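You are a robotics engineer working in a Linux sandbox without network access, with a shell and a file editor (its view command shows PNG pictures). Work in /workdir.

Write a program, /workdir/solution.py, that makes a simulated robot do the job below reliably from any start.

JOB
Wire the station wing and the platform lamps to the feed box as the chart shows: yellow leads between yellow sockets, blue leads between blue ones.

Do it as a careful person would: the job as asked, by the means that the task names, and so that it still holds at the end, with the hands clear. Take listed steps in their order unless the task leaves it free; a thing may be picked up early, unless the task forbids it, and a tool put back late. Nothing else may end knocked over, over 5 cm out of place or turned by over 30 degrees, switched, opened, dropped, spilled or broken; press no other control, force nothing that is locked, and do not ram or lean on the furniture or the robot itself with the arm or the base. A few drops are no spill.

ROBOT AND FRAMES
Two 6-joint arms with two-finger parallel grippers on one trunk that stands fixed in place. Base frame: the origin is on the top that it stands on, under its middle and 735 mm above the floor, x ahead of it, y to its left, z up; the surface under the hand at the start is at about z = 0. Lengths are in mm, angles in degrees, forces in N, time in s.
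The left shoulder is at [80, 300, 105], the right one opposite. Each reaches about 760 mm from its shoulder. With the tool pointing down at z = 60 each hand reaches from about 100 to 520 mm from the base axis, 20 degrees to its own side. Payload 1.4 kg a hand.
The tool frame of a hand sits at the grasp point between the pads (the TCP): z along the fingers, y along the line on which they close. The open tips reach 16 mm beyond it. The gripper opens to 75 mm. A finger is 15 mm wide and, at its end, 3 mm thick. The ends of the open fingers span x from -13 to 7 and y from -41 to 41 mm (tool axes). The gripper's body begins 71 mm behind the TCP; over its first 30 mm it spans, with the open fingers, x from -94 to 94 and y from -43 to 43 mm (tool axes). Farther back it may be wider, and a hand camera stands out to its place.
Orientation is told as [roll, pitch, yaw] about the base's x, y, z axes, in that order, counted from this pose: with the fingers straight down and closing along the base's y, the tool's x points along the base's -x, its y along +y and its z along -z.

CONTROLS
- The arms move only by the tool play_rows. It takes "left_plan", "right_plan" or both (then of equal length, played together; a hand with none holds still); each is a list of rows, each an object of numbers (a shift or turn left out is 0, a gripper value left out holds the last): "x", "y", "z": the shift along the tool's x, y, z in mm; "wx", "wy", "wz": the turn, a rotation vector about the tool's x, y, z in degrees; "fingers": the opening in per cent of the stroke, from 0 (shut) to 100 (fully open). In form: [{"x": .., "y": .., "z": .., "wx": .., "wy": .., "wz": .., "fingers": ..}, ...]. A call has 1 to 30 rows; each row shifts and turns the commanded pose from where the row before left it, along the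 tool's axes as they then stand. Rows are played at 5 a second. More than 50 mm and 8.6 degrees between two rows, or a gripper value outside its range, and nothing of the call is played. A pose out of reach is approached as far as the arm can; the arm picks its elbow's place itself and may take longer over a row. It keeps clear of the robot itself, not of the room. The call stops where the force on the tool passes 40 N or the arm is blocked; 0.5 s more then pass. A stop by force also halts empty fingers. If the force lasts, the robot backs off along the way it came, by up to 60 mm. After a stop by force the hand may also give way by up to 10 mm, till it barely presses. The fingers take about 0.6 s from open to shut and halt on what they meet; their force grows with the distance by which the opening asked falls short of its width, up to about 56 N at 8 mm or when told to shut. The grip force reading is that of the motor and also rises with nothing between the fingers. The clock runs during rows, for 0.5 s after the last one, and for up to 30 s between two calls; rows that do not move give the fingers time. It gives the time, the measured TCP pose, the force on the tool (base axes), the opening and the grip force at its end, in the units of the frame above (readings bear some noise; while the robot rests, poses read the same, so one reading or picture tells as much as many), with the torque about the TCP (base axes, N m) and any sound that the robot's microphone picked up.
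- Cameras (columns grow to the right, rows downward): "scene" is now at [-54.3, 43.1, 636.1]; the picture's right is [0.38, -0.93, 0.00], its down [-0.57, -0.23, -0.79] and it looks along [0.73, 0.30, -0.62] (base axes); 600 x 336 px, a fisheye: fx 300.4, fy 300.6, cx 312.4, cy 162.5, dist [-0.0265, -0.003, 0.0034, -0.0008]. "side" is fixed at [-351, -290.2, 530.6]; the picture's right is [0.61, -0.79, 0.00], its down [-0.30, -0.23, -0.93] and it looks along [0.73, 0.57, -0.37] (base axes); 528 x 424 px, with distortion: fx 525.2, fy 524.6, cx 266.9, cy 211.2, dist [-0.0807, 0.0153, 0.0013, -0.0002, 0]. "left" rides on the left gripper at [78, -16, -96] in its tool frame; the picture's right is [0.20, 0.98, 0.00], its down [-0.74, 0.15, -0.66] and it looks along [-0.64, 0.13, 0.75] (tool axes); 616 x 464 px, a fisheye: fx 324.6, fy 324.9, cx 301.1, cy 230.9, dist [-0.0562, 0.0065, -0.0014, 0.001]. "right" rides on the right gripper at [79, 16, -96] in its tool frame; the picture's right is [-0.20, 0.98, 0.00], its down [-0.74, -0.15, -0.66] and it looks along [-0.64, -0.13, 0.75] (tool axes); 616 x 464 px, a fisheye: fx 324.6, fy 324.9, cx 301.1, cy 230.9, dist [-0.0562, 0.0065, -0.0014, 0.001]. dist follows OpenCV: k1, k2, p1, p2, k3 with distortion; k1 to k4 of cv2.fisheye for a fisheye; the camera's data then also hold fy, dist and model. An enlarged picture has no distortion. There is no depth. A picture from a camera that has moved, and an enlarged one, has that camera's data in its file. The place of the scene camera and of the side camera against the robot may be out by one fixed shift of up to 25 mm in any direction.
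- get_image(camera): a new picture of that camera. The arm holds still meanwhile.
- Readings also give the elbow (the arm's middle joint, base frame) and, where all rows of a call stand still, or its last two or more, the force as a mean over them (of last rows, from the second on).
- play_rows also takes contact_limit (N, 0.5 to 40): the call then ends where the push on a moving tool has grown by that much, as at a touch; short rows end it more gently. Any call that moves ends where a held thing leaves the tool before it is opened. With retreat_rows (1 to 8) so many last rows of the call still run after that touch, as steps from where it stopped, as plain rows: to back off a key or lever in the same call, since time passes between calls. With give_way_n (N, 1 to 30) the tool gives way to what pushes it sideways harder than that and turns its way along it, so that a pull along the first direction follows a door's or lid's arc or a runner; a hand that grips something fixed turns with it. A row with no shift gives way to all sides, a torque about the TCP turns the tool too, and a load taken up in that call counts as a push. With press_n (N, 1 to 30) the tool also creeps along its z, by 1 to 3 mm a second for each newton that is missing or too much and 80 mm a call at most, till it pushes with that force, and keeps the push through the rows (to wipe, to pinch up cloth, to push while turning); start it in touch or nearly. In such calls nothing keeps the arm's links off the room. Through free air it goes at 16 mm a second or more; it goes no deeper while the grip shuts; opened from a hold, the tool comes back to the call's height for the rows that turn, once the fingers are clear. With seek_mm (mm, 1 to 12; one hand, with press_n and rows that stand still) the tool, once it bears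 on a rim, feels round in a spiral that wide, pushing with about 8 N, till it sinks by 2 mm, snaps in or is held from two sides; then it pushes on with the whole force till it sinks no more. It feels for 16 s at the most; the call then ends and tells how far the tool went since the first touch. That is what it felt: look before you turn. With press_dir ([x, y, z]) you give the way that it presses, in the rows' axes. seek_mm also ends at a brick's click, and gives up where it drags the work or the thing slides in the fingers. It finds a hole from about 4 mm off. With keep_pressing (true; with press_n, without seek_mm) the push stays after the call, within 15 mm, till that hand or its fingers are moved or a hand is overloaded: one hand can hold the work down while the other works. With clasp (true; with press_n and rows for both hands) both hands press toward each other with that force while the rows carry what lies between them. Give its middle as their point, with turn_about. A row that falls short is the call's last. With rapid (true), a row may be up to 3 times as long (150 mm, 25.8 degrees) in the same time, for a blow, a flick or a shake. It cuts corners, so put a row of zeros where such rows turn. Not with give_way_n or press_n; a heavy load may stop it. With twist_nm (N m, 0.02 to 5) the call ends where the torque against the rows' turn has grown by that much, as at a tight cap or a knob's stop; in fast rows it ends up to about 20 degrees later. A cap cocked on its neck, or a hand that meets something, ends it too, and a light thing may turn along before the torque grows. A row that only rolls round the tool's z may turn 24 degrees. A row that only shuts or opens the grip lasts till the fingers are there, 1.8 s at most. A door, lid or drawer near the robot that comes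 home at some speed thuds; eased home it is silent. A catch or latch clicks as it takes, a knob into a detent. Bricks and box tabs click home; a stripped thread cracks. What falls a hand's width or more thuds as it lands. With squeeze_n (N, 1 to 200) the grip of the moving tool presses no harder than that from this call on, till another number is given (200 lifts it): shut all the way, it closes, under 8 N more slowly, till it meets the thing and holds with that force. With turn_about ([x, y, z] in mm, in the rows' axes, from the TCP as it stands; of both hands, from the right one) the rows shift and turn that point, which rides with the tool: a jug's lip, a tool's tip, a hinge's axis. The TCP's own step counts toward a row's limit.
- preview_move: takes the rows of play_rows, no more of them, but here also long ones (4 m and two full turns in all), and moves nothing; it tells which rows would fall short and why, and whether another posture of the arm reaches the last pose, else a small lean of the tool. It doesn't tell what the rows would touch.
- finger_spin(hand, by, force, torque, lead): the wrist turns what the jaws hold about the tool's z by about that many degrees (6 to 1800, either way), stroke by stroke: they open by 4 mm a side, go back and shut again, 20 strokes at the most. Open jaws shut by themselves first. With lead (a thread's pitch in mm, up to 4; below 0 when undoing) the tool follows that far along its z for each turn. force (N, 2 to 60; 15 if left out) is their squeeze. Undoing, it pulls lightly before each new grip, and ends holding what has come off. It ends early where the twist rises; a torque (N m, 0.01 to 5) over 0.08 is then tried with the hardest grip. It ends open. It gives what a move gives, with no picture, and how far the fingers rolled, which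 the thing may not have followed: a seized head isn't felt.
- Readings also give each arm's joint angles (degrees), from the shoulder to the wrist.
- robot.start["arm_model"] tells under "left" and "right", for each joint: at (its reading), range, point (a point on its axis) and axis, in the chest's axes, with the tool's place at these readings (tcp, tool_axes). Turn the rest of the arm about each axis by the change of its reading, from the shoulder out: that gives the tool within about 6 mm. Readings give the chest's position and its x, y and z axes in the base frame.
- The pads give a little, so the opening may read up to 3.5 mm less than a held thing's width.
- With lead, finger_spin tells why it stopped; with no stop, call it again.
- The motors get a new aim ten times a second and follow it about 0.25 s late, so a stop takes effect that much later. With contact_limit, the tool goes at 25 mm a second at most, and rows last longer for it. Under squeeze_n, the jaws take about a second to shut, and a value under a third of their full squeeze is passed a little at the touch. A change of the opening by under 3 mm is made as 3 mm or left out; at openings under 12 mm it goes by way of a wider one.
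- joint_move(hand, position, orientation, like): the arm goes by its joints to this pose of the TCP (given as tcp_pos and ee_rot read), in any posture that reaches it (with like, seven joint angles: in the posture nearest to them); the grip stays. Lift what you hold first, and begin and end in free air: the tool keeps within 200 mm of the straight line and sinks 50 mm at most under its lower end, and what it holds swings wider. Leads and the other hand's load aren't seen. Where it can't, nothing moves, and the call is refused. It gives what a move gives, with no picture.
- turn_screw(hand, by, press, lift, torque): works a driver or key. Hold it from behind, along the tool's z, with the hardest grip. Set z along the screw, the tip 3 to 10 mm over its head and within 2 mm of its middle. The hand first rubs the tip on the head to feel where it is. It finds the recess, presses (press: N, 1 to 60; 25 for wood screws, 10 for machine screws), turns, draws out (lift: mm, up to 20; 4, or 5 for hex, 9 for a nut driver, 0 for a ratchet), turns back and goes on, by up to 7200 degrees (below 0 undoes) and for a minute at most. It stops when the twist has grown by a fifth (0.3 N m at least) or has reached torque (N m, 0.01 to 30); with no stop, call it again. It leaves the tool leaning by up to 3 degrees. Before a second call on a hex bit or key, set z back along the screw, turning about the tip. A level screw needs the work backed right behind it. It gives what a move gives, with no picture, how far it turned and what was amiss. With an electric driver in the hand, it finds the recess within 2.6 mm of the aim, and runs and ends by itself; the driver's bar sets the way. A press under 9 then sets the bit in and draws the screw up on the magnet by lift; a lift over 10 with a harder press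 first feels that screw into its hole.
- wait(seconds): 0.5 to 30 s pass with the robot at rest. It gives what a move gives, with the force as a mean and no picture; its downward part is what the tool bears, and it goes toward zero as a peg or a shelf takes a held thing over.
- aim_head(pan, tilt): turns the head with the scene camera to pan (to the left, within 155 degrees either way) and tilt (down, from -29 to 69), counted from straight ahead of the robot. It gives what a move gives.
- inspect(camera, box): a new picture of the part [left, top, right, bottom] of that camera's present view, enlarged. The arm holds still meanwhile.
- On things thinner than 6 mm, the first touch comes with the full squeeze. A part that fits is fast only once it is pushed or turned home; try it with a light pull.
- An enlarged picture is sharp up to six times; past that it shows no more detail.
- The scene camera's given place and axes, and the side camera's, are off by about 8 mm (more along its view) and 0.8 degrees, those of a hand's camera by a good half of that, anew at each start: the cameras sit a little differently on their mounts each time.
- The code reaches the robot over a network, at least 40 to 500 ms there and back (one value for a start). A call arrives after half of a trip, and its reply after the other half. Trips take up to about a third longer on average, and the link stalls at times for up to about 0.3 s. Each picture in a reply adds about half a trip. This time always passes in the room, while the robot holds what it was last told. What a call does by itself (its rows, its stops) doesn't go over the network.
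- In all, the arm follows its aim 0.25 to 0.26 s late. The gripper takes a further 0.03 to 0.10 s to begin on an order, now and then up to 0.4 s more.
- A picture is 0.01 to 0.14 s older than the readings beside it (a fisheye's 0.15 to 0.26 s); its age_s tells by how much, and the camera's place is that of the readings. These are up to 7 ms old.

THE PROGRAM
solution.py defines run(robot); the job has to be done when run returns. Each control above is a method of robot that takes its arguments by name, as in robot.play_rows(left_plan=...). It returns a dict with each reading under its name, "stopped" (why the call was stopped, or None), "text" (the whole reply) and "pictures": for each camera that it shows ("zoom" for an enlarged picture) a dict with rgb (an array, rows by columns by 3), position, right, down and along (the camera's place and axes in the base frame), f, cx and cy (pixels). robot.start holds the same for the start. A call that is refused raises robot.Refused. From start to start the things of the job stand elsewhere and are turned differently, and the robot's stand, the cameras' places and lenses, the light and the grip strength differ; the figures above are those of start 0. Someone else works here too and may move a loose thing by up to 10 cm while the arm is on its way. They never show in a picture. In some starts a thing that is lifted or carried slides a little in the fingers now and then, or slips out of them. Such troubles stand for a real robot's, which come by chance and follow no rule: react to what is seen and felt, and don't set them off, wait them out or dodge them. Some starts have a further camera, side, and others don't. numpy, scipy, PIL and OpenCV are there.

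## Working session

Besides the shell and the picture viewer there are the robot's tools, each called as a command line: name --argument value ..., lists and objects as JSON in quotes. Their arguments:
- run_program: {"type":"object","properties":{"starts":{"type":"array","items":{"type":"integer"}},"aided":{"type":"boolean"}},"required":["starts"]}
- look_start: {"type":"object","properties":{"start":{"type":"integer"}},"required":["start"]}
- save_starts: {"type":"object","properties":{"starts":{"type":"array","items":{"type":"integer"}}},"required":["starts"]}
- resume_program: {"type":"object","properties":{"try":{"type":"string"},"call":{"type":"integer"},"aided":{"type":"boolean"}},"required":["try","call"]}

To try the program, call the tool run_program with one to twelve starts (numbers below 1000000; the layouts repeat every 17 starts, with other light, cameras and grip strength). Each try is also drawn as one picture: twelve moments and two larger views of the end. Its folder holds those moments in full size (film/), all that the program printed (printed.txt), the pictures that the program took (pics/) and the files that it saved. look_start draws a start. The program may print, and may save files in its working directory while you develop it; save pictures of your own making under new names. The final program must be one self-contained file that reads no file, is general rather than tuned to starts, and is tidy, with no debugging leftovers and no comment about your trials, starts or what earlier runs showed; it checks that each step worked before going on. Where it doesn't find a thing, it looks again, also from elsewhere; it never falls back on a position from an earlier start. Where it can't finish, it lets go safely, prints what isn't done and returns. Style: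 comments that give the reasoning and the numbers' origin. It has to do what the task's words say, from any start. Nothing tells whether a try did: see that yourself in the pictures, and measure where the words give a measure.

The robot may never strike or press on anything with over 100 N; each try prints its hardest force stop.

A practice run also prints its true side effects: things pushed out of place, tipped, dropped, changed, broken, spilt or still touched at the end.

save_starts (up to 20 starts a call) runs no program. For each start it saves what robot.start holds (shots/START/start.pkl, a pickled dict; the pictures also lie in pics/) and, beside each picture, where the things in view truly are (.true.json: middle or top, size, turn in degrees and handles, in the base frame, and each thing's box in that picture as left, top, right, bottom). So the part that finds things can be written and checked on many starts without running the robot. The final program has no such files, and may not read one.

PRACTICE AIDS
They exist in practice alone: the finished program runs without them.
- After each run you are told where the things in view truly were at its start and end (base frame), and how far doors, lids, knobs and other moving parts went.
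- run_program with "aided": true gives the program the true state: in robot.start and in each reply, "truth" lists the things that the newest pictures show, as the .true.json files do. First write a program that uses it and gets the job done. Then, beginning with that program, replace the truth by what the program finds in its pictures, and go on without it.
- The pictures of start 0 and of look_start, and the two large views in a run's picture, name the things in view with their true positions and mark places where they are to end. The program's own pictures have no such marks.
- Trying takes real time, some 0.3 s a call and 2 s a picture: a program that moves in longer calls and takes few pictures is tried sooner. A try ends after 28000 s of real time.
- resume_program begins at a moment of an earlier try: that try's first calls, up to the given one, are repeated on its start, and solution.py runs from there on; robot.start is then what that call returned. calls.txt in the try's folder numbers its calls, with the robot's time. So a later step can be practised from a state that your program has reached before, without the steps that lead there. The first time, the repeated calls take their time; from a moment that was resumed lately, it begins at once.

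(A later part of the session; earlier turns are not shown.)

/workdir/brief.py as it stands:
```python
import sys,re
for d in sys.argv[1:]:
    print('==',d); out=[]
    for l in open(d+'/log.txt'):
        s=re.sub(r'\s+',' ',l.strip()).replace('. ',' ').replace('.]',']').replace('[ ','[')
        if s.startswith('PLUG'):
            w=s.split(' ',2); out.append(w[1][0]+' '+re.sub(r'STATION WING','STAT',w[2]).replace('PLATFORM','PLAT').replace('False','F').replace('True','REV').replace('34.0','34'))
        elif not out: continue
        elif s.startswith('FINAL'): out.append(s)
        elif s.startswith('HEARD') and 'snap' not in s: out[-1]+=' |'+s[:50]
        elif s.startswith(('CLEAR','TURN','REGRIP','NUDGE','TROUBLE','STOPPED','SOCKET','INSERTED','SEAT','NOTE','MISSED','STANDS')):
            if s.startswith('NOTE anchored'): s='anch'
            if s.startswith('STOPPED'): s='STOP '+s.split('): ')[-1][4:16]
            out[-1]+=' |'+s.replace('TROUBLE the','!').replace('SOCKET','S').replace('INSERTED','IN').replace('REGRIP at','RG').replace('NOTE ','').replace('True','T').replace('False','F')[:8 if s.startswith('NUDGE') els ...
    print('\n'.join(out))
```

run_program --starts '[103,106,111,113,115,117,120,123,104,108,109,114]'

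```text
start 103: the program ran to its end; ended at 1162 s after 986 calls; force stops 1, the hardest at 48 N; side effects: none; picture: runs/024_start103/film.png
truly, at the start (base frame, mm): yellow lead middle [569.0, 508.0, 2.0]; yellow plug middle [450.0, 409.0, 6.0], turned 137.0 degrees; yellow plug middle [480.0, 382.0, 6.0], turned 137.0 degrees; yellow lead middle [291.0, 66.0, 3.0]; yellow plug middle [369.0, 181.0, 6.0], turned 164.0 degrees; yellow plug middle [407.0, 171.0, 6.0], turned 164.0 degrees; blue lead middle [578.0, 371.0, 2.0]; blue plug middle [473.0, 276.0, 6.0], turned 114.0 degrees; blue plug middle [486.0, 241.0, 6.0], turned 122.0 degrees; blue lead middle [258.0, 116.0, 2.0]; blue plug middle [294.0, 266.0, 6.0], turned 159.0 degrees; blue plug middle [331.0, 252.0, 6.0], turned 159.0 degrees; scatter jar middle [543.0, -168.0, 396.0], turned -147.0 degrees; wiring chart middle [665.0, 34.0, 133.0], turned -135.0 degrees; model goods van middle [556.0, -153.0, 527.0], turned 43.0 degrees; scatter jar middle [618.0, -93.0, 396.0], turned -138.0 degrees
truly, at the end (base frame, mm): yellow lead middle [542.0, 296.0, 45.0]; yellow plug middle [446.0, 147.0, 52.0], turned 83.0 degrees; yellow plug middle [653.0, 354.0, 52.0], turned 53.0 degrees; yellow lead middle [409.0, 139.0, 56.0]; yellow plug middle [555.0, 258.0, 52.0], turned -135.0 degrees; yellow plug middle [349.0, 50.0, 52.0], turned -135.0 degrees; blue lead middle [536.0, 273.0, 49.0]; blue plug middle [422.0, 123.0, 57.0], turned -43.0 degrees; blue plug middle [629.0, 330.0, 52.0], turned 17.0 degrees; blue lead middle [376.0, 142.0, 41.0]; blue plug middle [532.0, 233.0, 52.0], turned -131.0 degrees; blue plug middle [325.0, 26.0, 52.0], turned -133.0 degrees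; scatter jar middle [543.0, -168.0, 396.0], turned -147.0 degrees; model goods van middle [556.0, -153.0, 527.0], turned 43.0 degrees; scatter jar middle [618.0, -93.0, 396.0], turned -138.0 degrees
Not plugged in: blue at WING

start 106: the program ran to its end; ended at 776 s after 554 calls; force stops 0; side effects: none; picture: runs/024_start106/film.png
truly, at the start (base frame, mm): yellow lead middle [261.0, 655.0, 2.0]; yellow plug middle [225.0, 504.0, 6.0], turned 174.0 degrees; yellow plug middle [265.0, 500.0, 6.0], turned 174.0 degrees; yellow lead middle [347.0, 164.0, 2.0]; yellow plug middle [333.0, 308.0, 6.0], turned -163.0 degrees; yellow plug middle [372.0, 319.0, 6.0], turned -163.0 degrees; blue lead middle [350.0, 573.0, 2.0]; blue plug middle [339.0, 439.0, 6.0], turned 149.0 degrees; blue plug middle [352.0, 418.0, 6.0], turned 142.0 degrees; blue lead middle [205.0, 195.0, 2.0]; blue plug middle [198.0, 349.0, 6.0], turned 175.0 degrees; blue plug middle [237.0, 346.0, 6.0], turned 175.0 degrees
truly, at the end (base frame, mm): yellow lead middle [372.0, 498.0, 45.0]; yellow plug middle [411.0, 319.0, 52.0], turned 130.0 degrees; yellow plug middle [411.0, 612.0, 52.0], turned 92.0 degrees; yellow lead middle [394.0, 292.0, 63.0]; yellow plug middle [411.0, 475.0, 52.0], turned -92.0 degrees; yellow plug middle [411.0, 182.0, 52.0], turned -90.0 degrees; blue lead middle [374.0, 472.0, 49.0]; blue plug middle [411.0, 285.0, 52.0], turned 131.0 degrees; blue plug middle [411.0, 578.0, 52.0], turned 59.0 degrees; blue lead middle [396.0, 269.0, 66.0]; blue plug middle [411.0, 441.0, 52.0], turned -87.0 degrees; blue plug middle [411.0, 148.0, 52.0], turned -84.0 degrees; scatter jar middle [703.0, 271.0, 396.0], turned -93.0 degrees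; scatter jar middle [703.0, 377.0, 396.0], turned -84.0 degrees; model goods van middle [702.0, 323.0, 527.0], turned 90.0 degrees; scatter jar middle [703.0, 165.0, 396.0], turned -102.0 degrees
All eight plugs are home.

start 111: the program ran to its end; ended at 1947 s after 1336 calls; force stops 1, the hardest at 56 N; side effects: none; picture: runs/024_start111/film.png
truly, at the start (base frame, mm): yellow lead middle [517.0, 423.0, 2.0]; yellow plug middle [367.0, 383.0, 6.0], turned 112.0 degrees; yellow plug middle [383.0, 347.0, 6.0], turned 112.0 degrees; yellow lead middle [251.0, 59.0, 2.0]; yellow plug middle [361.0, 168.0, 6.0], turned 127.0 degrees; yellow plug middle [385.0, 136.0, 6.0], turned 127.0 degrees; blue lead middle [640.0, 383.0, 16.0]; blue plug middle [509.0, 322.0, 6.0], turned 131.0 degrees; blue plug middle [536.0, 291.0, 6.0], turned 131.0 degrees; blue lead middle [194.0, 199.0, 2.0]; blue plug middle [294.0, 317.0, 6.0], turned 132.0 degrees; blue plug middle [321.0, 287.0, 6.0], turned 132.0 degrees; scatter jar middle [543.0, -168.0, 396.0], turned -147.0 degrees; wiring chart middle [648.0, 31.0, 133.0], turned -135.0 degrees; model goods van middle [556.0, -153.0, 527.0], turned 43.0 degrees; scatter jar middle [618.0, -93.0, 396.0], turned -138.0 degrees
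truly, at the end (base frame, mm): yellow lead middle [533.0, 308.0, 41.0]; yellow plug middle [445.0, 147.0, 52.0], turned 84.0 degrees; yellow plug middle [653.0, 354.0, 52.0], turned 47.0 degrees; yellow lead middle [409.0, 139.0, 57.0]; yellow plug middle [556.0, 258.0, 54.0], turned -157.0 degrees; yellow plug middle [349.0, 50.0, 52.0], turned -136.0 degrees; blue lead middle [574.0, 317.0, 27.0]; blue plug middle [494.0, 335.0, 6.0], turned 176.0 degrees; blue plug middle [406.0, 240.0, 6.0], turned 132.0 degrees; blue lead middle [403.0, 128.0, 54.0]; blue plug middle [532.0, 233.0, 52.0], turned -71.0 degrees; blue plug middle [325.0, 26.0, 52.0], turned -136.0 degrees; scatter jar middle [543.0, -168.0, 396.0], turned -147.0 degrees; model goods van middle [556.0, -153.0, 527.0], turned 43.0 degrees; scatter jar middle [618.0, -93.0, 396.0], turned -138.0 degrees
Not plugged in: blue at STATION WING, blue at WING, yellow at LAMPS

start 113: the program ran to its end; ended at 611 s after 513 calls; force stops 0; side effects: none; picture: runs/024_start113/film.png
truly, at the start (base frame, mm): yellow lead middle [560.0, 513.0, 2.0]; yellow plug middle [458.0, 396.0, 6.0], turned 146.0 degrees; yellow plug middle [491.0, 374.0, 6.0], turned 146.0 degrees; yellow lead middle [219.0, 123.0, 2.0]; yellow plug middle [362.0, 183.0, 6.0], turned 105.0 degrees; yellow plug middle [372.0, 144.0, 6.0], turned 105.0 degrees; blue lead middle [532.0, 394.0, 2.0]; blue plug middle [402.0, 309.0, 6.0], turned 131.0 degrees; blue plug middle [428.0, 279.0, 6.0], turned 131.0 degrees; blue lead middle [217.0, 255.0, 2.0]; blue plug middle [324.0, 367.0, 6.0], turned 129.0 degrees; blue plug middle [349.0, 336.0, 6.0], turned 129.0 degrees; scatter jar middle [543.0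, -168.0, 396.0], turned -147.0 degrees; wiring chart middle [649.0, 28.0, 133.0], turned -135.0 degrees; model goods van middle [556.0, -153.0, 527.0], turned 43.0 degrees; scatter jar middle [618.0, -93.0, 396.0], turned -138.0 degrees
truly, at the end (base frame, mm): yellow lead middle [545.0, 303.0, 51.0]; yellow plug middle [446.0, 147.0, 52.0], turned 24.0 degrees; yellow plug middle [653.0, 354.0, 52.0], turned 54.0 degrees; yellow lead middle [420.0, 149.0, 64.0]; yellow plug middle [556.0, 258.0, 52.0], turned -73.0 degrees; yellow plug middle [349.0, 50.0, 52.0], turned -131.0 degrees; blue lead middle [706.0, 391.0, 50.0]; blue plug middle [630.0, 414.0, 7.0], turned 76.0 degrees; blue plug middle [629.0, 330.0, 52.0], turned 48.0 degrees; blue lead middle [391.0, 125.0, 58.0]; blue plug middle [532.0, 234.0, 52.0], turned -131.0 degrees; blue plug middle [325.0, 26.0, 52.0], turned -131.0 degrees; scatter jar middle [543.0, -168.0, 396.0], turned -147.0 degrees; model goods van middle [556.0, -153.0, 527.0], turned 43.0 degrees; scatter jar middle [618.0, -93.0, 396.0], turned -138.0 degrees
Not plugged in: blue at WING

start 115: the program ran to its end; ended at 916 s after 771 calls; force stops 0; side effects: none; picture: runs/024_start115/film.png
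truly, at the start (base frame, mm): yellow lead middle [475.0, 542.0, 2.0]; yellow plug middle [400.0, 407.0, 6.0], turned 158.0 degrees; yellow plug middle [437.0, 392.0, 6.0], turned 158.0 degrees; yellow lead middle [265.0, 55.0, 2.0]; yellow plug middle [350.0, 159.0, 6.0], turned 165.0 degrees; yellow plug middle [389.0, 149.0, 6.0], turned 165.0 degrees; blue lead middle [537.0, 498.0, 2.0]; blue plug middle [498.0, 348.0, 6.0], turned 173.0 degrees; blue plug middle [538.0, 344.0, 6.0], turned 173.0 degrees; blue lead middle [352.0, 187.0, 2.0]; blue plug middle [444.0, 279.0, 6.0], turned 162.0 degrees; blue plug middle [482.0, 267.0, 6.0], turned 162.0 degrees; scatter jar middle [543.0, -168.0, 396.0], turned -147.0 degrees; wiring chart middle [648.0, 31.0, 133.0], turned -135.0 degrees; model goods van middle [556.0, -153.0, 527.0], turned 43.0 degrees; scatter jar middle [618.0, -93.0, 396.0], turned -138.0 degrees
truly, at the end (base frame, mm): yellow lead middle [554.0, 298.0, 46.0]; yellow plug middle [445.0, 147.0, 52.0], turned 56.0 degrees; yellow plug middle [653.0, 354.0, 52.0], turned 45.0 degrees; yellow lead middle [409.0, 133.0, 63.0]; yellow plug middle [555.0, 258.0, 52.0], turned -136.0 degrees; yellow plug middle [349.0, 50.0, 52.0], turned -134.0 degrees; blue lead middle [527.0, 272.0, 53.0]; blue plug middle [421.0, 123.0, 52.0], turned 58.0 degrees; blue plug middle [629.0, 330.0, 52.0], turned 45.0 degrees; blue lead middle [400.0, 127.0, 56.0]; blue plug middle [532.0, 233.0, 52.0], turned -139.0 degrees; blue plug middle [325.0, 26.0, 52.0], turned -136.0 degrees; scatter jar middle [543.0, -168.0, 396.0], turned -147.0 degrees; model goods van middle [556.0, -153.0, 527.0], turned 43.0 degrees; scatter jar middle [618.0, -93.0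, 396.0], turned -138.0 degrees
All eight plugs are home.

start 117: the program ran to its end; ended at 1380 s after 938 calls; force stops 0; side effects: none; picture: runs/024_start117/film.png
truly, at the start (base frame, mm): yellow lead middle [547.0, 475.0, 2.0]; yellow plug middle [414.0, 396.0, 6.0], turned 129.0 degrees; yellow plug middle [439.0, 364.0, 6.0], turned 129.0 degrees; yellow lead middle [344.0, 161.0, 4.0]; yellow plug middle [390.0, 303.0, 6.0], turned 154.0 degrees; yellow plug middle [426.0, 285.0, 6.0], turned 154.0 degrees; blue lead middle [631.0, 432.0, 2.0]; blue plug middle [514.0, 347.0, 6.0], turned 115.0 degrees; blue plug middle [531.0, 311.0, 6.0], turned 115.0 degrees; blue lead middle [297.0, 101.0, 2.0]; blue plug middle [402.0, 214.0, 6.0], turned 129.0 degrees; blue plug middle [428.0, 183.0, 6.0], turned 129.0 degrees; scatter jar middle [543.0, -168.0, 396.0], turned -147.0 degrees; wiring chart middle [629.0, 0.0, 133.0], turned -134.0 degrees; model goods van middle [556.0, -153.0, 527.0], turned 43.0 degrees; scatter jar middle [618.0, -93.0, 396.0], turned -138.0 degrees
truly, at the end (base frame, mm): yellow lead middle [536.0, 292.0, 61.0]; yellow plug middle [446.0, 147.0, 52.0], turned 41.0 degrees; yellow plug middle [653.0, 354.0, 52.0], turned 89.0 degrees; yellow lead middle [423.0, 146.0, 58.0]; yellow plug middle [556.0, 258.0, 52.0], turned -132.0 degrees; yellow plug middle [349.0, 50.0, 52.0], turned -136.0 degrees; blue lead middle [550.0, 269.0, 61.0]; blue plug middle [421.0, 123.0, 52.0], turned 87.0 degrees; blue plug middle [629.0, 330.0, 52.0], turned 51.0 degrees; blue lead middle [396.0, 124.0, 59.0]; blue plug middle [532.0, 233.0, 52.0], turned -134.0 degrees; blue plug middle [325.0, 26.0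, 52.0], turned -135.0 degrees; scatter jar middle [543.0, -168.0, 396.0], turned -147.0 degrees; model goods van middle [556.0, -153.0, 527.0], turned 43.0 degrees; scatter jar middle [618.0, -93.0, 396.0], turned -138.0 degrees
All eight plugs are home.

start 120: the program ran to its end; ended at 1981 s after 1178 calls; force stops 1, the hardest at 46 N; side effects: none; picture: runs/024_start120/film.png
truly, at the start (base frame, mm): yellow lead middle [569.0, 508.0, 2.0]; yellow plug middle [450.0, 409.0, 6.0], turned 137.0 degrees; yellow plug middle [480.0, 382.0, 6.0], turned 137.0 degrees; yellow lead middle [291.0, 66.0, 3.0]; yellow plug middle [369.0, 181.0, 6.0], turned 164.0 degrees; yellow plug middle [407.0, 171.0, 6.0], turned 164.0 degrees; blue lead middle [578.0, 371.0, 2.0]; blue plug middle [473.0, 276.0, 6.0], turned 114.0 degrees; blue plug middle [486.0, 241.0, 6.0], turned 122.0 degrees; blue lead middle [258.0, 116.0, 2.0]; blue plug middle [294.0, 266.0, 6.0], turned 159.0 degrees; blue plug middle [331.0, 252.0, 6.0], turned 159.0 degrees; scatter jar middle [543.0, -168.0, 396.0], turned -147.0 degrees; wiring chart middle [665.0, 34.0, 133.0], turned -135.0 degrees; model goods van middle [556.0, -153.0, 527.0], turned 43.0 degrees; scatter jar middle [618.0, -93.0, 396.0], turned -138.0 degrees
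truly, at the end (base frame, mm): yellow lead middle [543.0, 300.0, 44.0]; yellow plug middle [445.0, 147.0, 56.0], turned 77.0 degrees; yellow plug middle [653.0, 354.0, 52.0], turned 88.0 degrees; yellow lead middle [292.0, 11.0, 18.0]; yellow plug middle [359.0, 170.0, 6.0], turned 178.0 degrees; yellow plug middle [349.0, 50.0, 52.0], turned -139.0 degrees; blue lead middle [529.0, 257.0, 47.0]; blue plug middle [629.0, 330.0, 56.0], turned 62.0 degrees; blue plug middle [422.0, 123.0, 52.0], turned 66.0 degrees; blue lead middle [412.0, 152.0, 54.0]; blue plug middle [532.0, 234.0, 52.0], turned -129.0 degrees; blue plug middle [316.0, 261.0, 6.0], turned -108.0 degrees; scatter jar middle [543.0, -168.0, 396.0], turned -147.0 degrees; model goods van middle [556.0, -153.0, 527.0], turned 43.0 degrees; scatter jar middle [618.0, -93.0, 396.0], turned -138.0 degrees
Not plugged in: blue at STATION WING, yellow at WING, blue at PLATFORM, yellow at LAMPS

start 123: the program ran to its end; ended at 1027 s after 886 calls; force stops 0; side effects: none; picture: runs/024_start123/film.png
truly, at the start (base frame, mm): yellow lead middle [261.0, 655.0, 2.0]; yellow plug middle [225.0, 504.0, 6.0], turned 174.0 degrees; yellow plug middle [265.0, 500.0, 6.0], turned 174.0 degrees; yellow lead middle [347.0, 164.0, 2.0]; yellow plug middle [333.0, 308.0, 6.0], turned -163.0 degrees; yellow plug middle [372.0, 319.0, 6.0], turned -163.0 degrees; blue lead middle [350.0, 573.0, 2.0]; blue plug middle [339.0, 439.0, 6.0], turned 149.0 degrees; blue plug middle [352.0, 418.0, 6.0], turned 142.0 degrees; blue lead middle [205.0, 195.0, 2.0]; blue plug middle [198.0, 349.0, 6.0], turned 175.0 degrees; blue plug middle [237.0, 346.0, 6.0], turned 175.0 degrees
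truly, at the end (base frame, mm): yellow lead middle [367.0, 494.0, 43.0]; yellow plug middle [411.0, 319.0, 52.0], turned 130.0 degrees; yellow plug middle [411.0, 612.0, 52.0], turned 92.0 degrees; yellow lead middle [393.0, 280.0, 54.0]; yellow plug middle [411.0, 475.0, 52.0], turned -92.0 degrees; yellow plug middle [411.0, 182.0, 52.0], turned -87.0 degrees; blue lead middle [384.0, 475.0, 52.0]; blue plug middle [411.0, 285.0, 52.0], turned 132.0 degrees; blue plug middle [411.0, 578.0, 52.0], turned 60.0 degrees; blue lead middle [397.0, 273.0, 64.0]; blue plug middle [411.0, 441.0, 52.0], turned -88.0 degrees; blue plug middle [411.0, 148.0, 52.0], turned -85.0 degrees; scatter jar middle [703.0, 271.0, 396.0], turned -93.0 degrees; scatter jar middle [703.0, 377.0, 396.0], turned -84.0 degrees; model goods van middle [702.0, 323.0, 527.0], turned 90.0 degrees; scatter jar middle [703.0, 165.0, 396.0], turned -102.0 degrees
All eight plugs are home.

start 104: the program ran to its end; ended at 730 s after 673 calls; force stops 1, the hardest at 54 N; side effects: none; picture: runs/024_start104/film.png
truly, at the start (base frame, mm): yellow lead middle [517.0, 452.0, 2.0]; yellow plug middle [386.0, 371.0, 6.0], turned 129.0 degrees; yellow plug middle [411.0, 340.0, 6.0], turned 129.0 degrees; yellow lead middle [258.0, 97.0, 2.0]; yellow plug middle [358.0, 215.0, 6.0], turned 132.0 degrees; yellow plug middle [385.0, 185.0, 6.0], turned 132.0 degrees; blue lead middle [575.0, 396.0, 2.0]; blue plug middle [449.0, 311.0, 6.0], turned 123.0 degrees; blue plug middle [471.0, 277.0, 6.0], turned 123.0 degrees; blue lead middle [117.0, 154.0, 2.0]; blue plug middle [253.0, 227.0, 6.0], turned 111.0 degrees; blue plug middle [267.0, 190.0, 6.0], turned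 111.0 degrees; scatter jar middle [543.0, -168.0, 396.0], turned -147.0 degrees; wiring chart middle [641.0, 22.0, 133.0], turned -136.0 degrees; model goods van middle [556.0, -153.0, 527.0], turned 43.0 degrees; scatter jar middle [618.0, -93.0, 396.0], turned -138.0 degrees
truly, at the end (base frame, mm): yellow lead middle [555.0, 269.0, 67.0]; yellow plug middle [446.0, 147.0, 52.0], turned 84.0 degrees; yellow plug middle [653.0, 354.0, 52.0], turned 51.0 degrees; yellow lead middle [412.0, 136.0, 64.0]; yellow plug middle [556.0, 258.0, 52.0], turned -132.0 degrees; yellow plug middle [349.0, 50.0, 52.0], turned -132.0 degrees; blue lead middle [568.0, 275.0, 70.0]; blue plug middle [421.0, 123.0, 52.0], turned -34.0 degrees; blue plug middle [629.0, 330.0, 54.0], turned 62.0 degrees; blue lead middle [401.0, 121.0, 65.0]; blue plug middle [532.0, 234.0, 52.0], turned -70.0 degrees; blue plug middle [325.0, 26.0, 52.0], turned -136.0 degrees; scatter jar middle [543.0, -168.0, 396.0], turned -147.0 degrees; model goods van middle [556.0, -153.0, 527.0], turned 43.0 degrees; scatter jar middle [618.0, -93.0, 396.0], turned -138.0 degrees
Not plugged in: blue at STATION WING

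start 108: the program ran to its end; ended at 870 s after 561 calls; force stops 0; side effects: none; picture: runs/024_start108/film.png
truly, at the start (base frame, mm): yellow lead middle [542.0, 482.0, 2.0]; yellow plug middle [427.0, 409.0, 6.0], turned 101.0 degrees; yellow plug middle [435.0, 370.0, 6.0], turned 101.0 degrees; yellow lead middle [251.0, 30.0, 5.0]; yellow plug middle [331.0, 152.0, 6.0], turned 155.0 degrees; yellow plug middle [367.0, 135.0, 6.0], turned 155.0 degrees; blue lead middle [523.0, 389.0, 2.0]; blue plug middle [421.0, 272.0, 6.0], turned 146.0 degrees; blue plug middle [455.0, 250.0, 6.0], turned 146.0 degrees; blue lead middle [195.0, 67.0, 2.0]; blue plug middle [260.0, 207.0, 6.0], turned 148.0 degrees; blue plug middle [294.0, 186.0, 6.0], turned 148.0 degrees; scatter jar middle [543.0, -168.0, 396.0], turned -147.0 degrees; wiring chart middle [648.0, 31.0, 133.0], turned -135.0 degrees; model goods van middle [556.0, -153.0, 527.0], turned 43.0 degrees; scatter jar middle [618.0, -93.0, 396.0], turned -138.0 degrees
truly, at the end (base frame, mm): yellow lead middle [543.0, 292.0, 52.0]; yellow plug middle [446.0, 147.0, 52.0], turned 84.0 degrees; yellow plug middle [653.0, 354.0, 52.0], turned 55.0 degrees; yellow lead middle [423.0, 146.0, 64.0]; yellow plug middle [556.0, 258.0, 52.0], turned -132.0 degrees; yellow plug middle [349.0, 50.0, 52.0], turned -137.0 degrees; blue lead middle [537.0, 278.0, 57.0]; blue plug middle [421.0, 123.0, 52.0], turned 86.0 degrees; blue plug middle [629.0, 330.0, 52.0], turned 47.0 degrees; blue lead middle [399.0, 119.0, 64.0]; blue plug middle [532.0, 234.0, 52.0], turned -72.0 degrees; blue plug middle [325.0, 26.0, 52.0], turned -131.0 degrees; scatter jar middle [543.0,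 -168.0, 396.0], turned -147.0 degrees; model goods van middle [556.0, -153.0, 527.0], turned 43.0 degrees; scatter jar middle [618.0, -93.0, 396.0], turned -138.0 degrees
All eight plugs are home.

start 109: the program ran to its end; ended at 617 s after 477 calls; force stops 0; side effects: none; picture: runs/024_start109/film.png
truly, at the start (base frame, mm): yellow lead middle [250.0, 306.0, 2.0]; yellow plug middle [179.0, 169.0, 6.0], turned 160.0 degrees; yellow plug middle [216.0, 156.0, 6.0], turned 160.0 degrees; yellow lead middle [338.0, -89.0, 2.0]; yellow plug middle [299.0, 50.0, 6.0], turned -153.0 degrees; yellow plug middle [335.0, 69.0, 6.0], turned -153.0 degrees; blue lead middle [341.0, 318.0, 2.0]; blue plug middle [287.0, 173.0, 6.0], turned 167.0 degrees; blue plug middle [326.0, 164.0, 6.0], turned 167.0 degrees; blue lead middle [128.0, -75.0, 2.0]; blue plug middle [197.0, 63.0, 6.0], turned 146.0 degrees; blue plug middle [230.0, 40.0, 6.0], turned 146.0 degrees; wiring chart middle [635.0, 29.0, 133.0], turned -90.0 degrees; scatter jar middle [703.0, 265.0, 396.0], turned -102.0 degrees; scatter jar middle [703.0, 371.0, 396.0], turned -93.0 degrees; scatter jar middle [703.0, 159.0, 396.0], turned -75.0 degrees
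truly, at the end (base frame, mm): yellow lead middle [398.0, 192.0, 64.0]; yellow plug middle [411.0, 19.0, 52.0], turned 25.0 degrees; yellow plug middle [411.0, 312.0, 52.0], turned 85.0 degrees; yellow lead middle [381.0, -19.0, 55.0]; yellow plug middle [411.0, 175.0, 52.0], turned -129.0 degrees; yellow plug middle [411.0, -118.0, 52.0], turned -89.0 degrees; blue lead middle [398.0, 161.0, 66.0]; blue plug middle [411.0, -15.0, 52.0], turned 61.0 degrees; blue plug middle [411.0, 278.0, 52.0], turned 91.0 degrees; blue lead middle [380.0, -34.0, 52.0]; blue plug middle [411.0, 141.0, 52.0], turned -130.0 degrees; blue plug middle [411.0, -152.0, 52.0], turned -94.0 degrees; scatter jar middle [703.0, 265.0, 396.0], turned -102.0 degrees; model goods van middle [702.0, 299.0, 527.0], turned 88.0 degrees; scatter jar middle [703.0, -135.0, 396.0], turned -102.0 degrees; scatter jar middle [703.0, 371.0, 396.0], turned -93.0 degrees
All eight plugs are home.

start 114: the program ran to its end; ended at 1480 s after 1231 calls; force stops 1, the hardest at 40 N; side effects: none; picture: runs/024_start114/film.png
truly, at the start (base frame, mm): yellow lead middle [148.0, 565.0, 2.0]; yellow plug middle [185.0, 415.0, 6.0], turned -158.0 degrees; yellow plug middle [222.0, 430.0, 6.0], turned -158.0 degrees; yellow lead middle [280.0, 206.0, 3.0]; yellow plug middle [313.0, 348.0, 6.0], turned 167.0 degrees; yellow plug middle [348.0, 351.0, 6.0], turned 164.0 degrees; blue lead middle [326.0, 648.0, 2.0]; blue plug middle [294.0, 497.0, 6.0], turned 175.0 degrees; blue plug middle [333.0, 493.0, 6.0], turned 175.0 degrees; blue lead middle [282.0, 183.0, 3.0]; blue plug middle [209.0, 321.0, 6.0], turned -166.0 degrees; blue plug middle [249.0, 332.0,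 6.0], turned -162.0 degrees
truly, at the end (base frame, mm): yellow lead middle [394.0, 497.0, 60.0]; yellow plug middle [411.0, 319.0, 52.0], turned 131.0 degrees; yellow plug middle [411.0, 612.0, 52.0], turned 87.0 degrees; yellow lead middle [359.0, 134.0, 22.0]; yellow plug middle [328.0, 311.0, 6.0], turned -157.0 degrees; yellow plug middle [411.0, 182.0, 52.0], turned -87.0 degrees; blue lead middle [390.0, 474.0, 59.0]; blue plug middle [411.0, 284.0, 52.0], turned 115.0 degrees; blue plug middle [411.0, 578.0, 52.0], turned 92.0 degrees; blue lead middle [315.0, 204.0, 18.0]; blue plug middle [278.0, 424.0, 6.0], turned -172.0 degrees; blue plug middle [411.0, 148.0, 52.0], turned -87.0 degrees; scatter jar middle [703.0, 271.0, 396.0], turned -93.0 degrees; scatter jar middle [703.0, 377.0, 396.0], turned -84.0 degrees; model goods van middle [702.0, 323.0, 527.0], turned 90.0 degrees; scatter jar middle [703.0, 165.0, 396.0], turned -102.0 degrees
Not plugged in: blue at LAMPS, yellow at LAMPS
```

```bash
cd /workdir && python3 brief.py runs/024_start{103,104,113,114} | sed 's/|STANDS [-0-9.]* 0\.[5-9][0-9]*//g' | cut -c1-250
```

```text
== runs/024_start103
b STAT [-38 36 5] -103 (-25, F, 2) -0.6 24.3 |NUDGE 12
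y PLAT [-42 -74 5] 119 (15, REV, 2) 3.0 52.8 |TURN to [-110 0 6] 119
y PLAT [-109 0 5] 118 (15, F, 0) 13.7 91.4 |RG [-130 40 6] 108 |! plug does not sit well in the fing
b STAT [-57 36 6] -117 (-25, F, -2) -0.9 148.9 |NUDGE 15
y STAT [-142 131 6] -88 (5, F, 0) 18.4 180.9 |RG [-190 40 6] -68 |S 231.8 5 |IN T 14.1 264.9
b STAT [-56 33 6] -116 (-15, F, 0) 4.8 268.7 |RG [-170 -20 6] -86 |S 197.8 0 |IN T 14.1 351.8
b PLAT [-153 -71 6] 110 (34, F, 0) 17.5 355.6 |S -231.8 0 |IN T 13.9 407.9
y PLAT [-123 20 5] 128 (-25, F, -2) 2.9 411.8 |RG [-170 20 6] 128 |S -197.8 0 |IN T 13.9 480.6 
y WING [-179 120 6] -114 (5, F, 0) 20.0 484.3 |RG [-230 180 6] 166 |! plug is not in the fingers 
y WING [-259 189 5] -175 (5, F, 0) 20.0 536.3 |RG [-290 140 6] -175 |! plug is not in the fingers 
y WING [-291 143 5] -170 (34, F, 0) 20.0 587.3 |S -60.95 40 |IN T 14.0 640.0 
b WING [-95 37 6] -119 (5, F, 0) 15.4 643.6 |RG [-90 20 6] -69 |S -94.95 40 |! plug has slid in the fingers |STANDS -94.95 0.0 
b WING [-87 21 6] -87 (15, F, 0) 20.0 710.1 |RG [-110 20 6] -67 |! plug does not sit well in the fing |STANDS -94.95 0.0 
b WING [-113 21 6] -75 (34, F, 0) 20.0 762.1 |S -94.95 40 |MISSED [-0.53 0.1 2.28] |STOP force on the |IN F 7.5 831.2 |anch  |SEAT -94.95 7.5 26 0 |SEATED F 7.5 877.3  |SEAT -94.95 7.5 26 0 |SEATED F 8.1 918.5 
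b LAMPS [-190 -88 5] 114 (34, F, 0) 20.0 921.9 |S 60.95 0 |IN T 13.7 977.9  
y LAMPS [-71 -73 5] 132 (-5, F, 0) 4.1 981.2 |! plug is not in the fingers 
y LAMPS [-72 -73 5] 132 (-25, F, 0) 17.1 1012.1 |RG [-130 -80 6] 132 |! plug does not sit well in the fing 
y LAMPS [-129 -74 5] 131 (34, F, 0) 8.4 1069.0 |RG [-170 -60 6] 131 |S 94.95 0 |IN T 13.7 1146.8  |search 1  |search 2  |search 3 
FINAL [('Sb', 14.1), ('Wb', 8.1), ('Lb', 13.7), ('Pb', 13.9), ('Sy', 14.1), ('Wy', 14.0), ('Ly', 13.7), ('Py', 13.9)]
== runs/024_start104
y PLAT [-70 -80 5] 88 (34, F, 0) 8.5 24.3 |S -197.8 0 |IN T 14.0 78.3 
b STAT [-74 51 6] -102 (5, F, 0) 14.5 81.9 |RG [-170 -100 6] -102 |S 197.8 0 |IN T 12.9 170.1  |SEAT 197.8 12.9 26 45 |STOP force on the |SEATED F 12.9 233.6 |anch  |SEAT 197.8 12.9 26 45 |STOP arm was bloc |SEATED F 12.9 292.2 |anch 
b PLAT [-158 -160 6] 66 (15, F, 0) 18.5 296.6 |RG [-150 -120 6] 86 |S -231.8 0 |IN T 13.9 368.7 
y STAT [-161 53 6] -96 (5, F, 0) 3.7 372.5 |RG [-210 -40 6] -96 |S 231.8 5 |IN T 14.0 441.5 
y WING [-212 54 6] -122 (15, F, 0) 20.0 445.3 |RG [-170 20 6] -72 |S -60.95 40 |IN T 13.9 523.7 
b WING [-131 52 6] -70 (15, F, 0) 20.0 527.1 |RG [-130 20 6] -70 |S -94.95 40 |IN T 13.3 595.0 
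b LAMPS [-199 -140 5] 113 (34, F, 0) 20.0 598.5 |S 60.95 0 |IN T 13.8 655.5 
y LAMPS [-110 -79 5] 92 (34, F, 0) 20.0 659.0 |S 94.95 0 |IN T 13.6 714.4 |STANDS -231.8 0.41  |search 1 |STANDS -231.8 0.41  |search 2 |STANDS -231.8 0.41  |search 3 |STANDS -231.8 0.41 
FINAL [('Sb', 12.9), ('Wb', 13.3), ('Lb', 13.8), ('Pb', 13.9), ('Sy', 14.0), ('Wy', 13.9), ('Ly', 13.6), ('Py', 14.0)]
== runs/024_start113
y PLAT [-52 -118 6] 60 (-25, REV, 0) 4.5 25.3 |TURN to [-170 -100 6] 100
y PLAT [-168 -102 5] 103 (34, F, 0) 20.0 61.6 |S -197.8 0 |IN T 13.9 120.6
b STAT [-106 21 6] -95 (15, F, 0) 18.4 124.2 |RG [-90 -20 6] -75 |S 197.8 0 |IN T 14.1 201.7
y STAT [-129 133 6] -79 (5, F, 0) 18.4 205.5 |RG [-190 60 6] -59 |S 231.8 5 |IN T 14.1 280.6
b PLAT [-202 0 5] 84 (5, REV, 0) 18.5 284.4 |TURN to [-170 -40 6] 104
b PLAT [-171 -39 5] 104 (34, F, 0) 20.0 324.9 |S -231.8 0 |IN T 13.7 375.2
y WING [-172 120 6] -120 (5, F, 0) 20.0 378.8 |RG [-230 160 6] 170 |S -60.95 40 |IN T 14.0 450.9
b LAMPS [-237 1 6] 124 (34, F, 0) 20.0 454.6 |S 60.95 0 |IN T 13.7 510.5 
y LAMPS [-93 -93 5] 85 (34, F, 0) 20.0 514.0 |S 94.95 0 |IN T 13.8 575.5  |unseen blue WING |search 1  |search 2  |search 3 
FINAL [('Sb', 14.1), ('Wb', 0.0), ('Lb', 13.7), ('Pb', 13.7), ('Sy', 14.1), ('Wy', 14.0), ('Ly', 13.8), ('Py', 13.9)]
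== runs/024_start114
y PLAT [-64 -32 5] 74 (34, F, 0) 9.8 28.1 |S -197.8 0 |IN T 13.8 88.7
b STAT [-78 115 6] -95 (15, F, 0) 13.9 92.3 |RG [-150 120 6] -85 |S 197.8 0 |IN T 14.0 167.5
b PLAT [-162 -51 5] 108 (34, F, 0) 19.7 171.2 |S -231.8 0 |IN T 13.9 213.6
y STAT [-190 52 6] -70 (34, F, 0) 18.5 216.9 |S 231.8 0 |IN T 14.0 273.3
y WING [-221 40 6] -127 (34, F, 0) 6.7 277.2 |! plug is not in the fingers
y WING [-220 39 6] -128 (15, F, 0) 20.0 310.0 |RG [-210 100 6] -118 |S -60.95 40 |IN T 13.9 375.6
b WING [-126 120 6] -105 (15, F, 0) 20.0 379.0 |RG [-130 80 6] -105 |S -94.95 40 |IN T 13.8 453.0
b LAMPS [-201 -62 5] 105 (34, F, 0) 20.0 456.5 |! plug is not in the fingers
b LAMPS [-209 -62 5] 107 (15, F, 0) 20.0 490.0 |RG [-130 -40 6] 87 |! plug is not in the fingers
b LAMPS [-133 -37 5] 93 (15, F, 0) 19.8 540.9 |RG [-130 0 6] 93 |! plug is not in the fingers
y LAMPS [-82 -74 5] 117 (15, F, 0) 8.7 593.4 |! plug is not in the fingers
y LAMPS [-83 -73 5] 117 (-5, F, 0) 16.1 626.6 |! plug is not in the fingers
y LAMPS [-82 -72 5] 116 (-25, F, 0) 20.0 659.6 |! plug is not in the fingers
b LAMPS [-132 2 5] 96 (15, F, 0) 16.4 690.8 |! plug is not in the fingers
y LAMPS [-81 -73 5] 114 (15, F, 0) 11.0 724.9 |! plug is not in the fingers |unseen yellow LAMPS
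b LAMPS [-134 1 5] 97 (-5, F, 0) 20.0 757.8 |! plug is not in the fingers |unseen yellow LAMPS
b LAMPS [-135 1 5] 98 (-25, F, 0) 20.0 790.7 |! plug is not in the fingers |unseen yellow LAMPS
b LAMPS [-133 1 5] 97 (34, F, 0) 20.0 824.4 |! plug is not in the fingers |unseen blue LAMPS |unseen yellow LAMPS |search 1 |unseen blue LAMPS |unseen yellow LAMPS |search 2
y LAMPS [-83 -73 5] 113 (-5, F, 0) 18.8 884.2 |! plug is not in the fingers |unseen blue LAMPS |unseen yellow LAMPS |search 1 |unseen blue LAMPS |unseen yellow LAMPS |search 2 |unseen yellow LAMPS
b LAMPS [-135 3 5] 97 (15, F, 0) 20.0 940.6 |RG [-130 40 6] 97 |! plug is not in the fingers |unseen yellow LAMPS
b LAMPS [-132 42 5] 97 (15, F, 0) 20.0 993.5 |! plug is not in the fingers |unseen yellow LAMPS
b LAMPS [-132 42 5] 97 (-5, F, 0) 20.0 1026.3 |! plug is not in the fingers |unseen yellow LAMPS
b LAMPS [-130 42 5] 97 (15, REV, 0) 20.0 1060.2 |! plug is not in the fingers |unseen yellow LAMPS
b LAMPS [-128 42 5] 95 (34, REV, 0) 20.0 1094.2 |! plug is not in the fingers |unseen blue LAMPS |unseen yellow LAMPS |search 1 |unseen blue LAMPS |unseen yellow LAMPS |search 2 |unseen yellow LAMPS |search 3
y LAMPS [-82 -72 5] 114 (-25, F, 0) 20.0 1159.4 |! plug is not in the fingers |unseen blue LAMPS |unseen yellow LAMPS |search 1 |unseen blue LAMPS |unseen yellow LAMPS |search 2 |unseen yellow LAMPS |search 3
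y LAMPS [95 97 13] -28 (-5, REV, 0) 8.1 1235.6 |['left hand out of reach, approached |anch |! plug is not clearly seen |unseen blue LAMPS |unseen yellow LAMPS |search 1 |unseen blue LAMPS |unseen yellow LAMPS |search 2 |unseen yellow LAMPS |search 3
y LAMPS [-31 189 6] -125 (-25, F, 2) -3.9 1294.5 |NUDGE 20 |! plug is not clearly seen |unseen blue LAMPS |unseen yellow LAMPS |search 1 |unseen blue LAMPS |unseen yellow LAMPS |search 2 |unseen yellow LAMPS |search 3
y LAMPS [-31 179 14] -108 (-25, F, 2) -2.6 1352.2 |! plug is not clearly seen |unseen blue LAMPS |unseen yellow LAMPS |search 1 |unseen blue LAMPS |unseen yellow LAMPS |search 2 |unseen yellow LAMPS |search 3
y LAMPS [53 64 56] -27 (-25, REV, 0) 20.0 1409.1 |! plug is not clearly seen |unseen blue LAMPS |unseen yellow LAMPS |search 1 |unseen blue LAMPS |unseen yellow LAMPS |search 2 |unseen yellow LAMPS |search 3 |unseen yellow LAMPS
FINAL [('Sb', 14.0), ('Wb', 13.8), ('Lb', 0.0), ('Pb', 13.9), ('Sy', 14.0), ('Wy', 13.9), ('Ly', 0.0), ('Py', 13.8)]
```

```bash
cd /workdir && python3 brief.py runs/024_start{111,120} | sed 's/|STANDS [-0-9.]* 0\.[5-9][0-9]*//g' | cut -c1-230
```

```text
== runs/024_start111
b STAT [-39 106 6] -94 (-25, F, 2) 1.1 28.2 |NUDGE 12
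y PLAT [-36 -115 5] 83 (25, F, -2) -1.8 66.5 |NUDGE 12
y PLAT [-49 -114 5] 91 (5, F, 0) 4.2 102.9 |RG [-130 -120 6] 91 |S -197.8 0 |IN T 14.0 197.1 
b STAT [-54 108 6] -104 (-5, F, -2) 3.3 200.9 |! plug is not in the fingers 
b STAT [-55 108 6] -104 (-25, F, -2) 2.3 237.6 |NUDGE 12 
b PLAT [-187 -54 5] 87 (25, F, 0) 18.3 276.9 |RG [-150 -60 6] 87 |S -231.8 0 |IN T 13.9 356.4 
y STAT [-184 38 5] -112 (15, F, 0) 18.2 360.2 |RG [-150 0 6] -72 |S 231.8 0 |IN T 13.5 438.8 
b STAT [-55 108 6] -104 (-25, F, 0) 13.2 443.0 |RG [-110 40 6] -64 |! plug does not sit well in the fing 
b STAT [-117 42 6] -87 (15, F, 0) 10.8 513.4 |RG [-130 40 6] -67 |! plug does not sit well in the fing 
b STAT [-135 42 6] -91 (15, F, 0) 15.9 578.2 |RG [-110 20 6] -71 |! plug does not sit well in the fing 
y WING [-222 53 6] -109 (15, F, 0) 20.0 640.7 |RG [-170 20 6] -69 |! plug does not sit well in the fing 
y WING [-171 18 6] -83 (15, F, 0) 20.0 708.8 |RG [-170 -20 6] -83 |S -60.95 40 |IN T 14.0 788.2 
b WING [-95 109 5] -95 (-25, F, -2) 20.0 792.0 |RG [-130 80 6] -55 |! plug does not sit well in the fing 
b WING [-133 83 6] -68 (15, F, 0) 20.0 861.1 |RG [-130 60 6] -58 |! plug does not sit well in the fing 
b WING [-134 64 6] -75 (15, F, 0) 15.4 926.3 |RG [-150 20 6] -75 |! plug does not sit well in the fing 
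b STAT [-68 71 5] -114 (-25, F, 0) 17.6 991.7 |RG [-90 0 6] -74 |STOP held thing l |! plug does not sit well in the fing |anch 
b LAMPS [-227 -56 6] 127 (34, F, 0) 20.0 1064.7 |S 60.95 0 |IN T 13.7 1136.8  
b WING [-92 6 6] -89 (15, F, 0) 16.6 1140.4 |RG [-90 -20 6] -79 |S -94.95 40 |HEARD ['heard: thud'] 1191.0 |STOP held thing l |! way to the socket is blocked |anch |STANDS -94.95 0.0 
y LAMPS [-82 -109 6] 98 (34, F, -2) 3.4 1209.1 |S 94.95 0 |IN T 12.6 1285.3 |STANDS -94.95 0.0   |SEAT 94.95 12.6 26 0 |STOP force on the |SEATED F 12.6 1341.0 |anch |STANDS -94.95 0.0   |SEAT 94.95 12.6 26 0 |SEATED F 12.8 1398.0
b WING [-116 8 6] -127 (15, F, 0) 8.9 1401.6 |RG [-110 -40 6] -87 |! plug does not sit well in the fing |STANDS -94.95 0.0  
b STAT [-108 108 6] -83 (-25, F, 0) 20.0 1467.8 |RG [-130 80 6] -53 |! plug is not in the fingers |STANDS -94.95 0.0 
b WING [-94 -21 6] -94 (15, F, 0) 20.0 1530.2 |! plug is not in the fingers |STANDS -94.95 0.0 
b STAT [-101 108 6] -50 (-25, F, 0) 9.8 1570.7 |! plug is not in the fingers |STANDS -94.95 0.0  
b WING [-94 -21 6] -94 (-5, F, 0) 20.0 1609.3 |! plug is not in the fingers |STANDS -94.95 0.0  
b STAT [-101 108 5] -51 (15, F, -2) 20.0 1645.7 |! plug is not in the fingers |STANDS -94.95 0.0  
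b WING [-94 -21 6] -94 (-25, F, 0) 20.0 1684.0 |! plug is not in the fingers |STANDS -94.95 0.0   |unseen blue WING
b STAT [-101 108 5] -51 (-5, F, 0) 20.0 1723.3 |! plug is not in the fingers |STANDS -94.95 0.0   |unseen blue WING
b STAT [-101 108 5] -51 (-25, F, 0) 9.7 1763.7 |! plug is not in the fingers |STANDS -94.95 0.0   |unseen blue STATION WING |unseen blue WING |search 1 |STANDS -94.95 0.0   |unseen blue STATION WING |unseen blue WING |search 2 |ST
b WING [-94 -21 5] -94 (15, F, 0) 20.0 1826.8 |! plug is not in the fingers |STANDS -94.95 0.0   |unseen blue STATION WING |unseen blue WING |search 1 |STANDS -94.95 0.0   |unseen blue STATION WING |unseen blue WING |search 2 |STA
b WING [-94 -21 6] -94 (-5, F, 0) 20.0 1897.4 |! plug is not in the fingers |STANDS -94.95 0.0   |unseen blue STATION WING |unseen blue WING
FINAL [('Sb', 0.0), ('Wb', 0.0), ('Lb', 13.7), ('Pb', 13.9), ('Sy', 13.5), ('Wy', 14.0), ('Ly', 12.8), ('Py', 14.0)]
== runs/024_start120
b STAT [-38 36 5] -103 (-25, F, 2) -0.4 32.9 |NUDGE 12
y PLAT [-43 -74 6] 119 (34, REV, 2) 3.8 77.1 |TURN to [-110 0 6] 129
y PLAT [-111 2 5] 130 (15, F, 0) 8.4 132.1 |RG [-170 20 6] 130 |S -197.8 0 |IN F 10.6 237.9  |SEAT -197.8 10.6 26 0 |SEATED T 13.6 280.3
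y STAT [-142 131 6] -88 (5, F, 0) 18.4 284.4 |RG [-90 100 6] -48 |! plug does not sit well in the fing 
y STAT [-97 102 5] -65 (15, F, 0) 20.0 361.6 |RG [-110 0 6] -65 |S 231.8 5 |IN F 8.7 469.8 |SEAT 231.8 8.7 21 45 |SEATED T 13.5 516.1
b STAT [-60 36 6] -119 (-25, F, -2) -1.5 520.4 |NUDGE 20
b STAT [-61 37 6] -119 (-15, F, 0) 6.8 571.5 |RG [-130 -40 6] -79 |! plug does not sit well in the fing 
b PLAT [-154 -71 6] 113 (34, F, 0) 5.4 649.9 |S -231.8 0 |MISSED [4.14 -4.07 0.13] |MISSED [3.18 -3.19 -0.45] |! plug has slid in the fingers |STANDS -231.8 0.08
b PLAT [-149 -69 5] 128 (34, F, -2) 1.9 766.0 |NUDGE 12 |STANDS -231.8 0.08
b STAT [-89 9 6] -109 (15, F, 0) 9.0 820.0 |RG [-90 -20 6] -79 |S 197.8 0 |IN F 7.6 927.0 |STANDS -231.8 0.08  |SEAT 197.8 7.6 26 45 |SEATED F 7.6 979.7 |STANDS -231.8 0.08 |SEAT 197.8 7.6 26 45 |SEATED F 9.0 1037.9 |STANDS -231.8
b PLAT [-175 -75 5] 147 (34, F, 2) 1.2 1041.9 |NUDGE 15 |STANDS -231.8 0.08
b PLAT [-173 -74 5] 150 (34, F, -2) 5.9 1096.0 |S -231.8 0 |MISSED [-0.69 -3.83 0.28] |! plug has slid in the fingers |STANDS -231.8 0.08
b PLAT [-173 -75 5] 152 (34, F, -2) 5.7 1195.4 |S -231.8 0 |MISSED [1.6 -2.96 -0.07] |! plug has slid in the fingers |STANDS -231.8 0.08 
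y WING [-194 103 6] -108 (15, F, 0) 20.0 1291.6 |RG [-250 160 6] 172 |S -60.95 40 |IN F 6.3 1386.5 |STANDS -231.8 0.08  |SEAT -60.95 7 26 0 |SEATED F 7 1434.6 |STANDS -231.8 0.08  |SEAT -60.95 7 26 0 |SEATED F 7 1481.6 |STANDS -23
b PLAT [-171 -77 5] 158 (34, F, 0) 3.5 1485.4 |S -231.8 0 |MISSED [1.13 -3.59 0.36] |MISSED [4.65 -3.91 -1.02] |! plug has slid in the fingers |STANDS -231.8 0.08 
b WING [-124 -31 5] -161 (15, F, 0) 8.8 1610.7 |RG [-170 -40 6] 179 |! plug does not sit well in the fing |STANDS -231.8 0.08 
b WING [-163 -34 5] 175 (34, F, -2) 5.7 1688.9 |S -94.95 40 |MISSED [3.17 -1.56 -0.05] |STOP force on the |IN F 10.8 1796.0 |anch |STANDS -231.8 0.08 |STANDS 231.8 0.44  |SEAT -94.95 10.8 26 0 |SEATED T 13.5 1885.7 |STANDS -231.8 
b LAMPS [-213 -86 6] 126 (34, F, 0) 7.3 1889.4 |S 60.95 0 |IN T 13.7 1967.2 |STANDS -231.8 0.08 |STANDS 231.8 0.38 
FINAL [('Sb', 9.0), ('Wb', 13.5), ('Lb', 13.7), ('Pb', 0.0), ('Sy', 13.5), ('Wy', 7.0), ('Ly', 0.0), ('Py', 13.6)]
```

```bash
cd /workdir && awk '/^PLUG yellow LAMPS/{c++} c==1' runs/024_start114/log.txt | grep -v "survey\|option" | head -24 | cut -c1-170; echo; grep "landed\|^  grip\|^cal" runs/024_start114/log.txt | cut -c1-200 | paste - - | cut -c1-150 | head -30
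```

```text
PLUG yellow LAMPS [-82. -74.   5.] 117 (15, False, 0) 8.7 593.4
  look 0 [-0.2 -0.5  0.1 -1.   0.6 -1.6] 0.69 315
   # 99 find
  lying [-81.3 -74.8   5.6] 116 [0. 1.] 0.91 (0, 0, 0, 0)
   # 100 lying
  lying [-79.8 -74.7   5.2] 116 [0. 0.] 0.84 (0, 0, 0, 0)
   # 101 lying
  hover 2.6 2.1 13.7
  lying [-80.3 -74.4   5.3] 116 [0. 0.] 0.84 (0, 0, 0, 0)
   # 102 lying
  hover 0.2 0.6 -0.1
  landed [-2.3  -0.06  6.68] [-1.9, 1.3, 0.0]
  grip 0.0 615.2
TROUBLE the plug is not in the fingers

cal [ -0.7    0.13  -0.33   3.45  -1.83  -0.28   0.     0.03   0.03   0.44   0.42   0.     0.11   0.03   0.02   0.17   0.19   0.23   0.03   0.07  -0.3
  grip 11.4 47.8	  landed [-2.1  -1.11  0.96] [-1.0, -0.5, 0.5]
  grip 11.3 110.0	  grip 11.5 125.0
  landed [-4.75  0.15  0.78] [-0.8, 0.4, 3.6]	  grip 11.3 188.7
  landed [-3.43 -0.9  -0.12] [-1.1, 1.6, 4.4]	  grip 11.4 235.3
  landed [-6.4  -0.24  9.44] [0.4, 1.4, 14.7]	  grip 0.0 297.8
  landed [-3.89 -0.39  0.76] [-1.0, 0.1, 1.0]	  grip 11.4 328.3
  grip 11.5 344.6	  landed [-1.82  0.29  1.54] [-0.6, 0.5, 1.0]
  grip 11.4 397.8	  grip 11.2 413.6
  landed [-8.14 -2.33  5.61] [-1.4, -1.7, 13.8]	  grip 0.0 477.6
  landed [-1.62  4.37  3.86] [-2.0, 0.8, 0.5]	  grip 10.9 511.6
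  grip 0.0 527.9	  landed [-0.88  1.06  4.85] [-1.4, 1.1, -0.3]
  grip 9.7 562.9	  grip 0.0 580.6
  landed [-2.3  -0.06  6.68] [-1.9, 1.3, 0.0]	  grip 0.0 615.2
  landed [-1.29 -0.33  6.26] [-2.2, 0.4, -1.0]	  grip 0.0 647.2
  landed [-2.09 -0.59  6.07] [-2.4, 0.2, -1.3]	  grip 0.0 679.9
  landed [-1.03 -0.47  6.48] [-2.2, 1.0, 0.4]	  grip 0.0 713.0
  landed [-0.91 -0.76  6.34] [-2.7, 0.9, 0.7]	  grip 0.0 746.2
  landed [0.74 0.89 6.49] [-2.4, 0.9, -0.2]	  grip 0.0 778.7
  landed [ 1.38 -1.67  5.82] [-1.9, -0.8, -0.2]	  grip 0.0 811.9
  landed [-0.31  3.    6.95] [-1.5, 0.8, 0.0]	  grip 0.0 846.4
  landed [-1.04 -2.06  6.82] [-3.3, 0.9, 0.2]	  grip 0.0 905.2
  landed [0.44 0.01 5.12] [-1.6, -0.6, -0.5]	  grip 10.6 962.2
  grip 0.0 980.0	  landed [0.42 0.29 8.09] [-1.9, 0.8, -0.4]
  grip 0.0 1014.5	  landed [ 2.88 -1.95  8.22] [-1.9, -0.9, -1.0]
  grip 0.0 1047.8	  landed [ 2.2 -1.8  7.7] [-1.6, -1.8, -0.1]
  grip 0.0 1081.8	  landed [ 2.93 -0.15  8.66] [-1.0, -2.3, 0.0]
  grip 0.0 1116.0	  landed [0.18 0.79 8.36] [-1.9, -0.4, 0.0]
  grip 0.0 1193.7	
```

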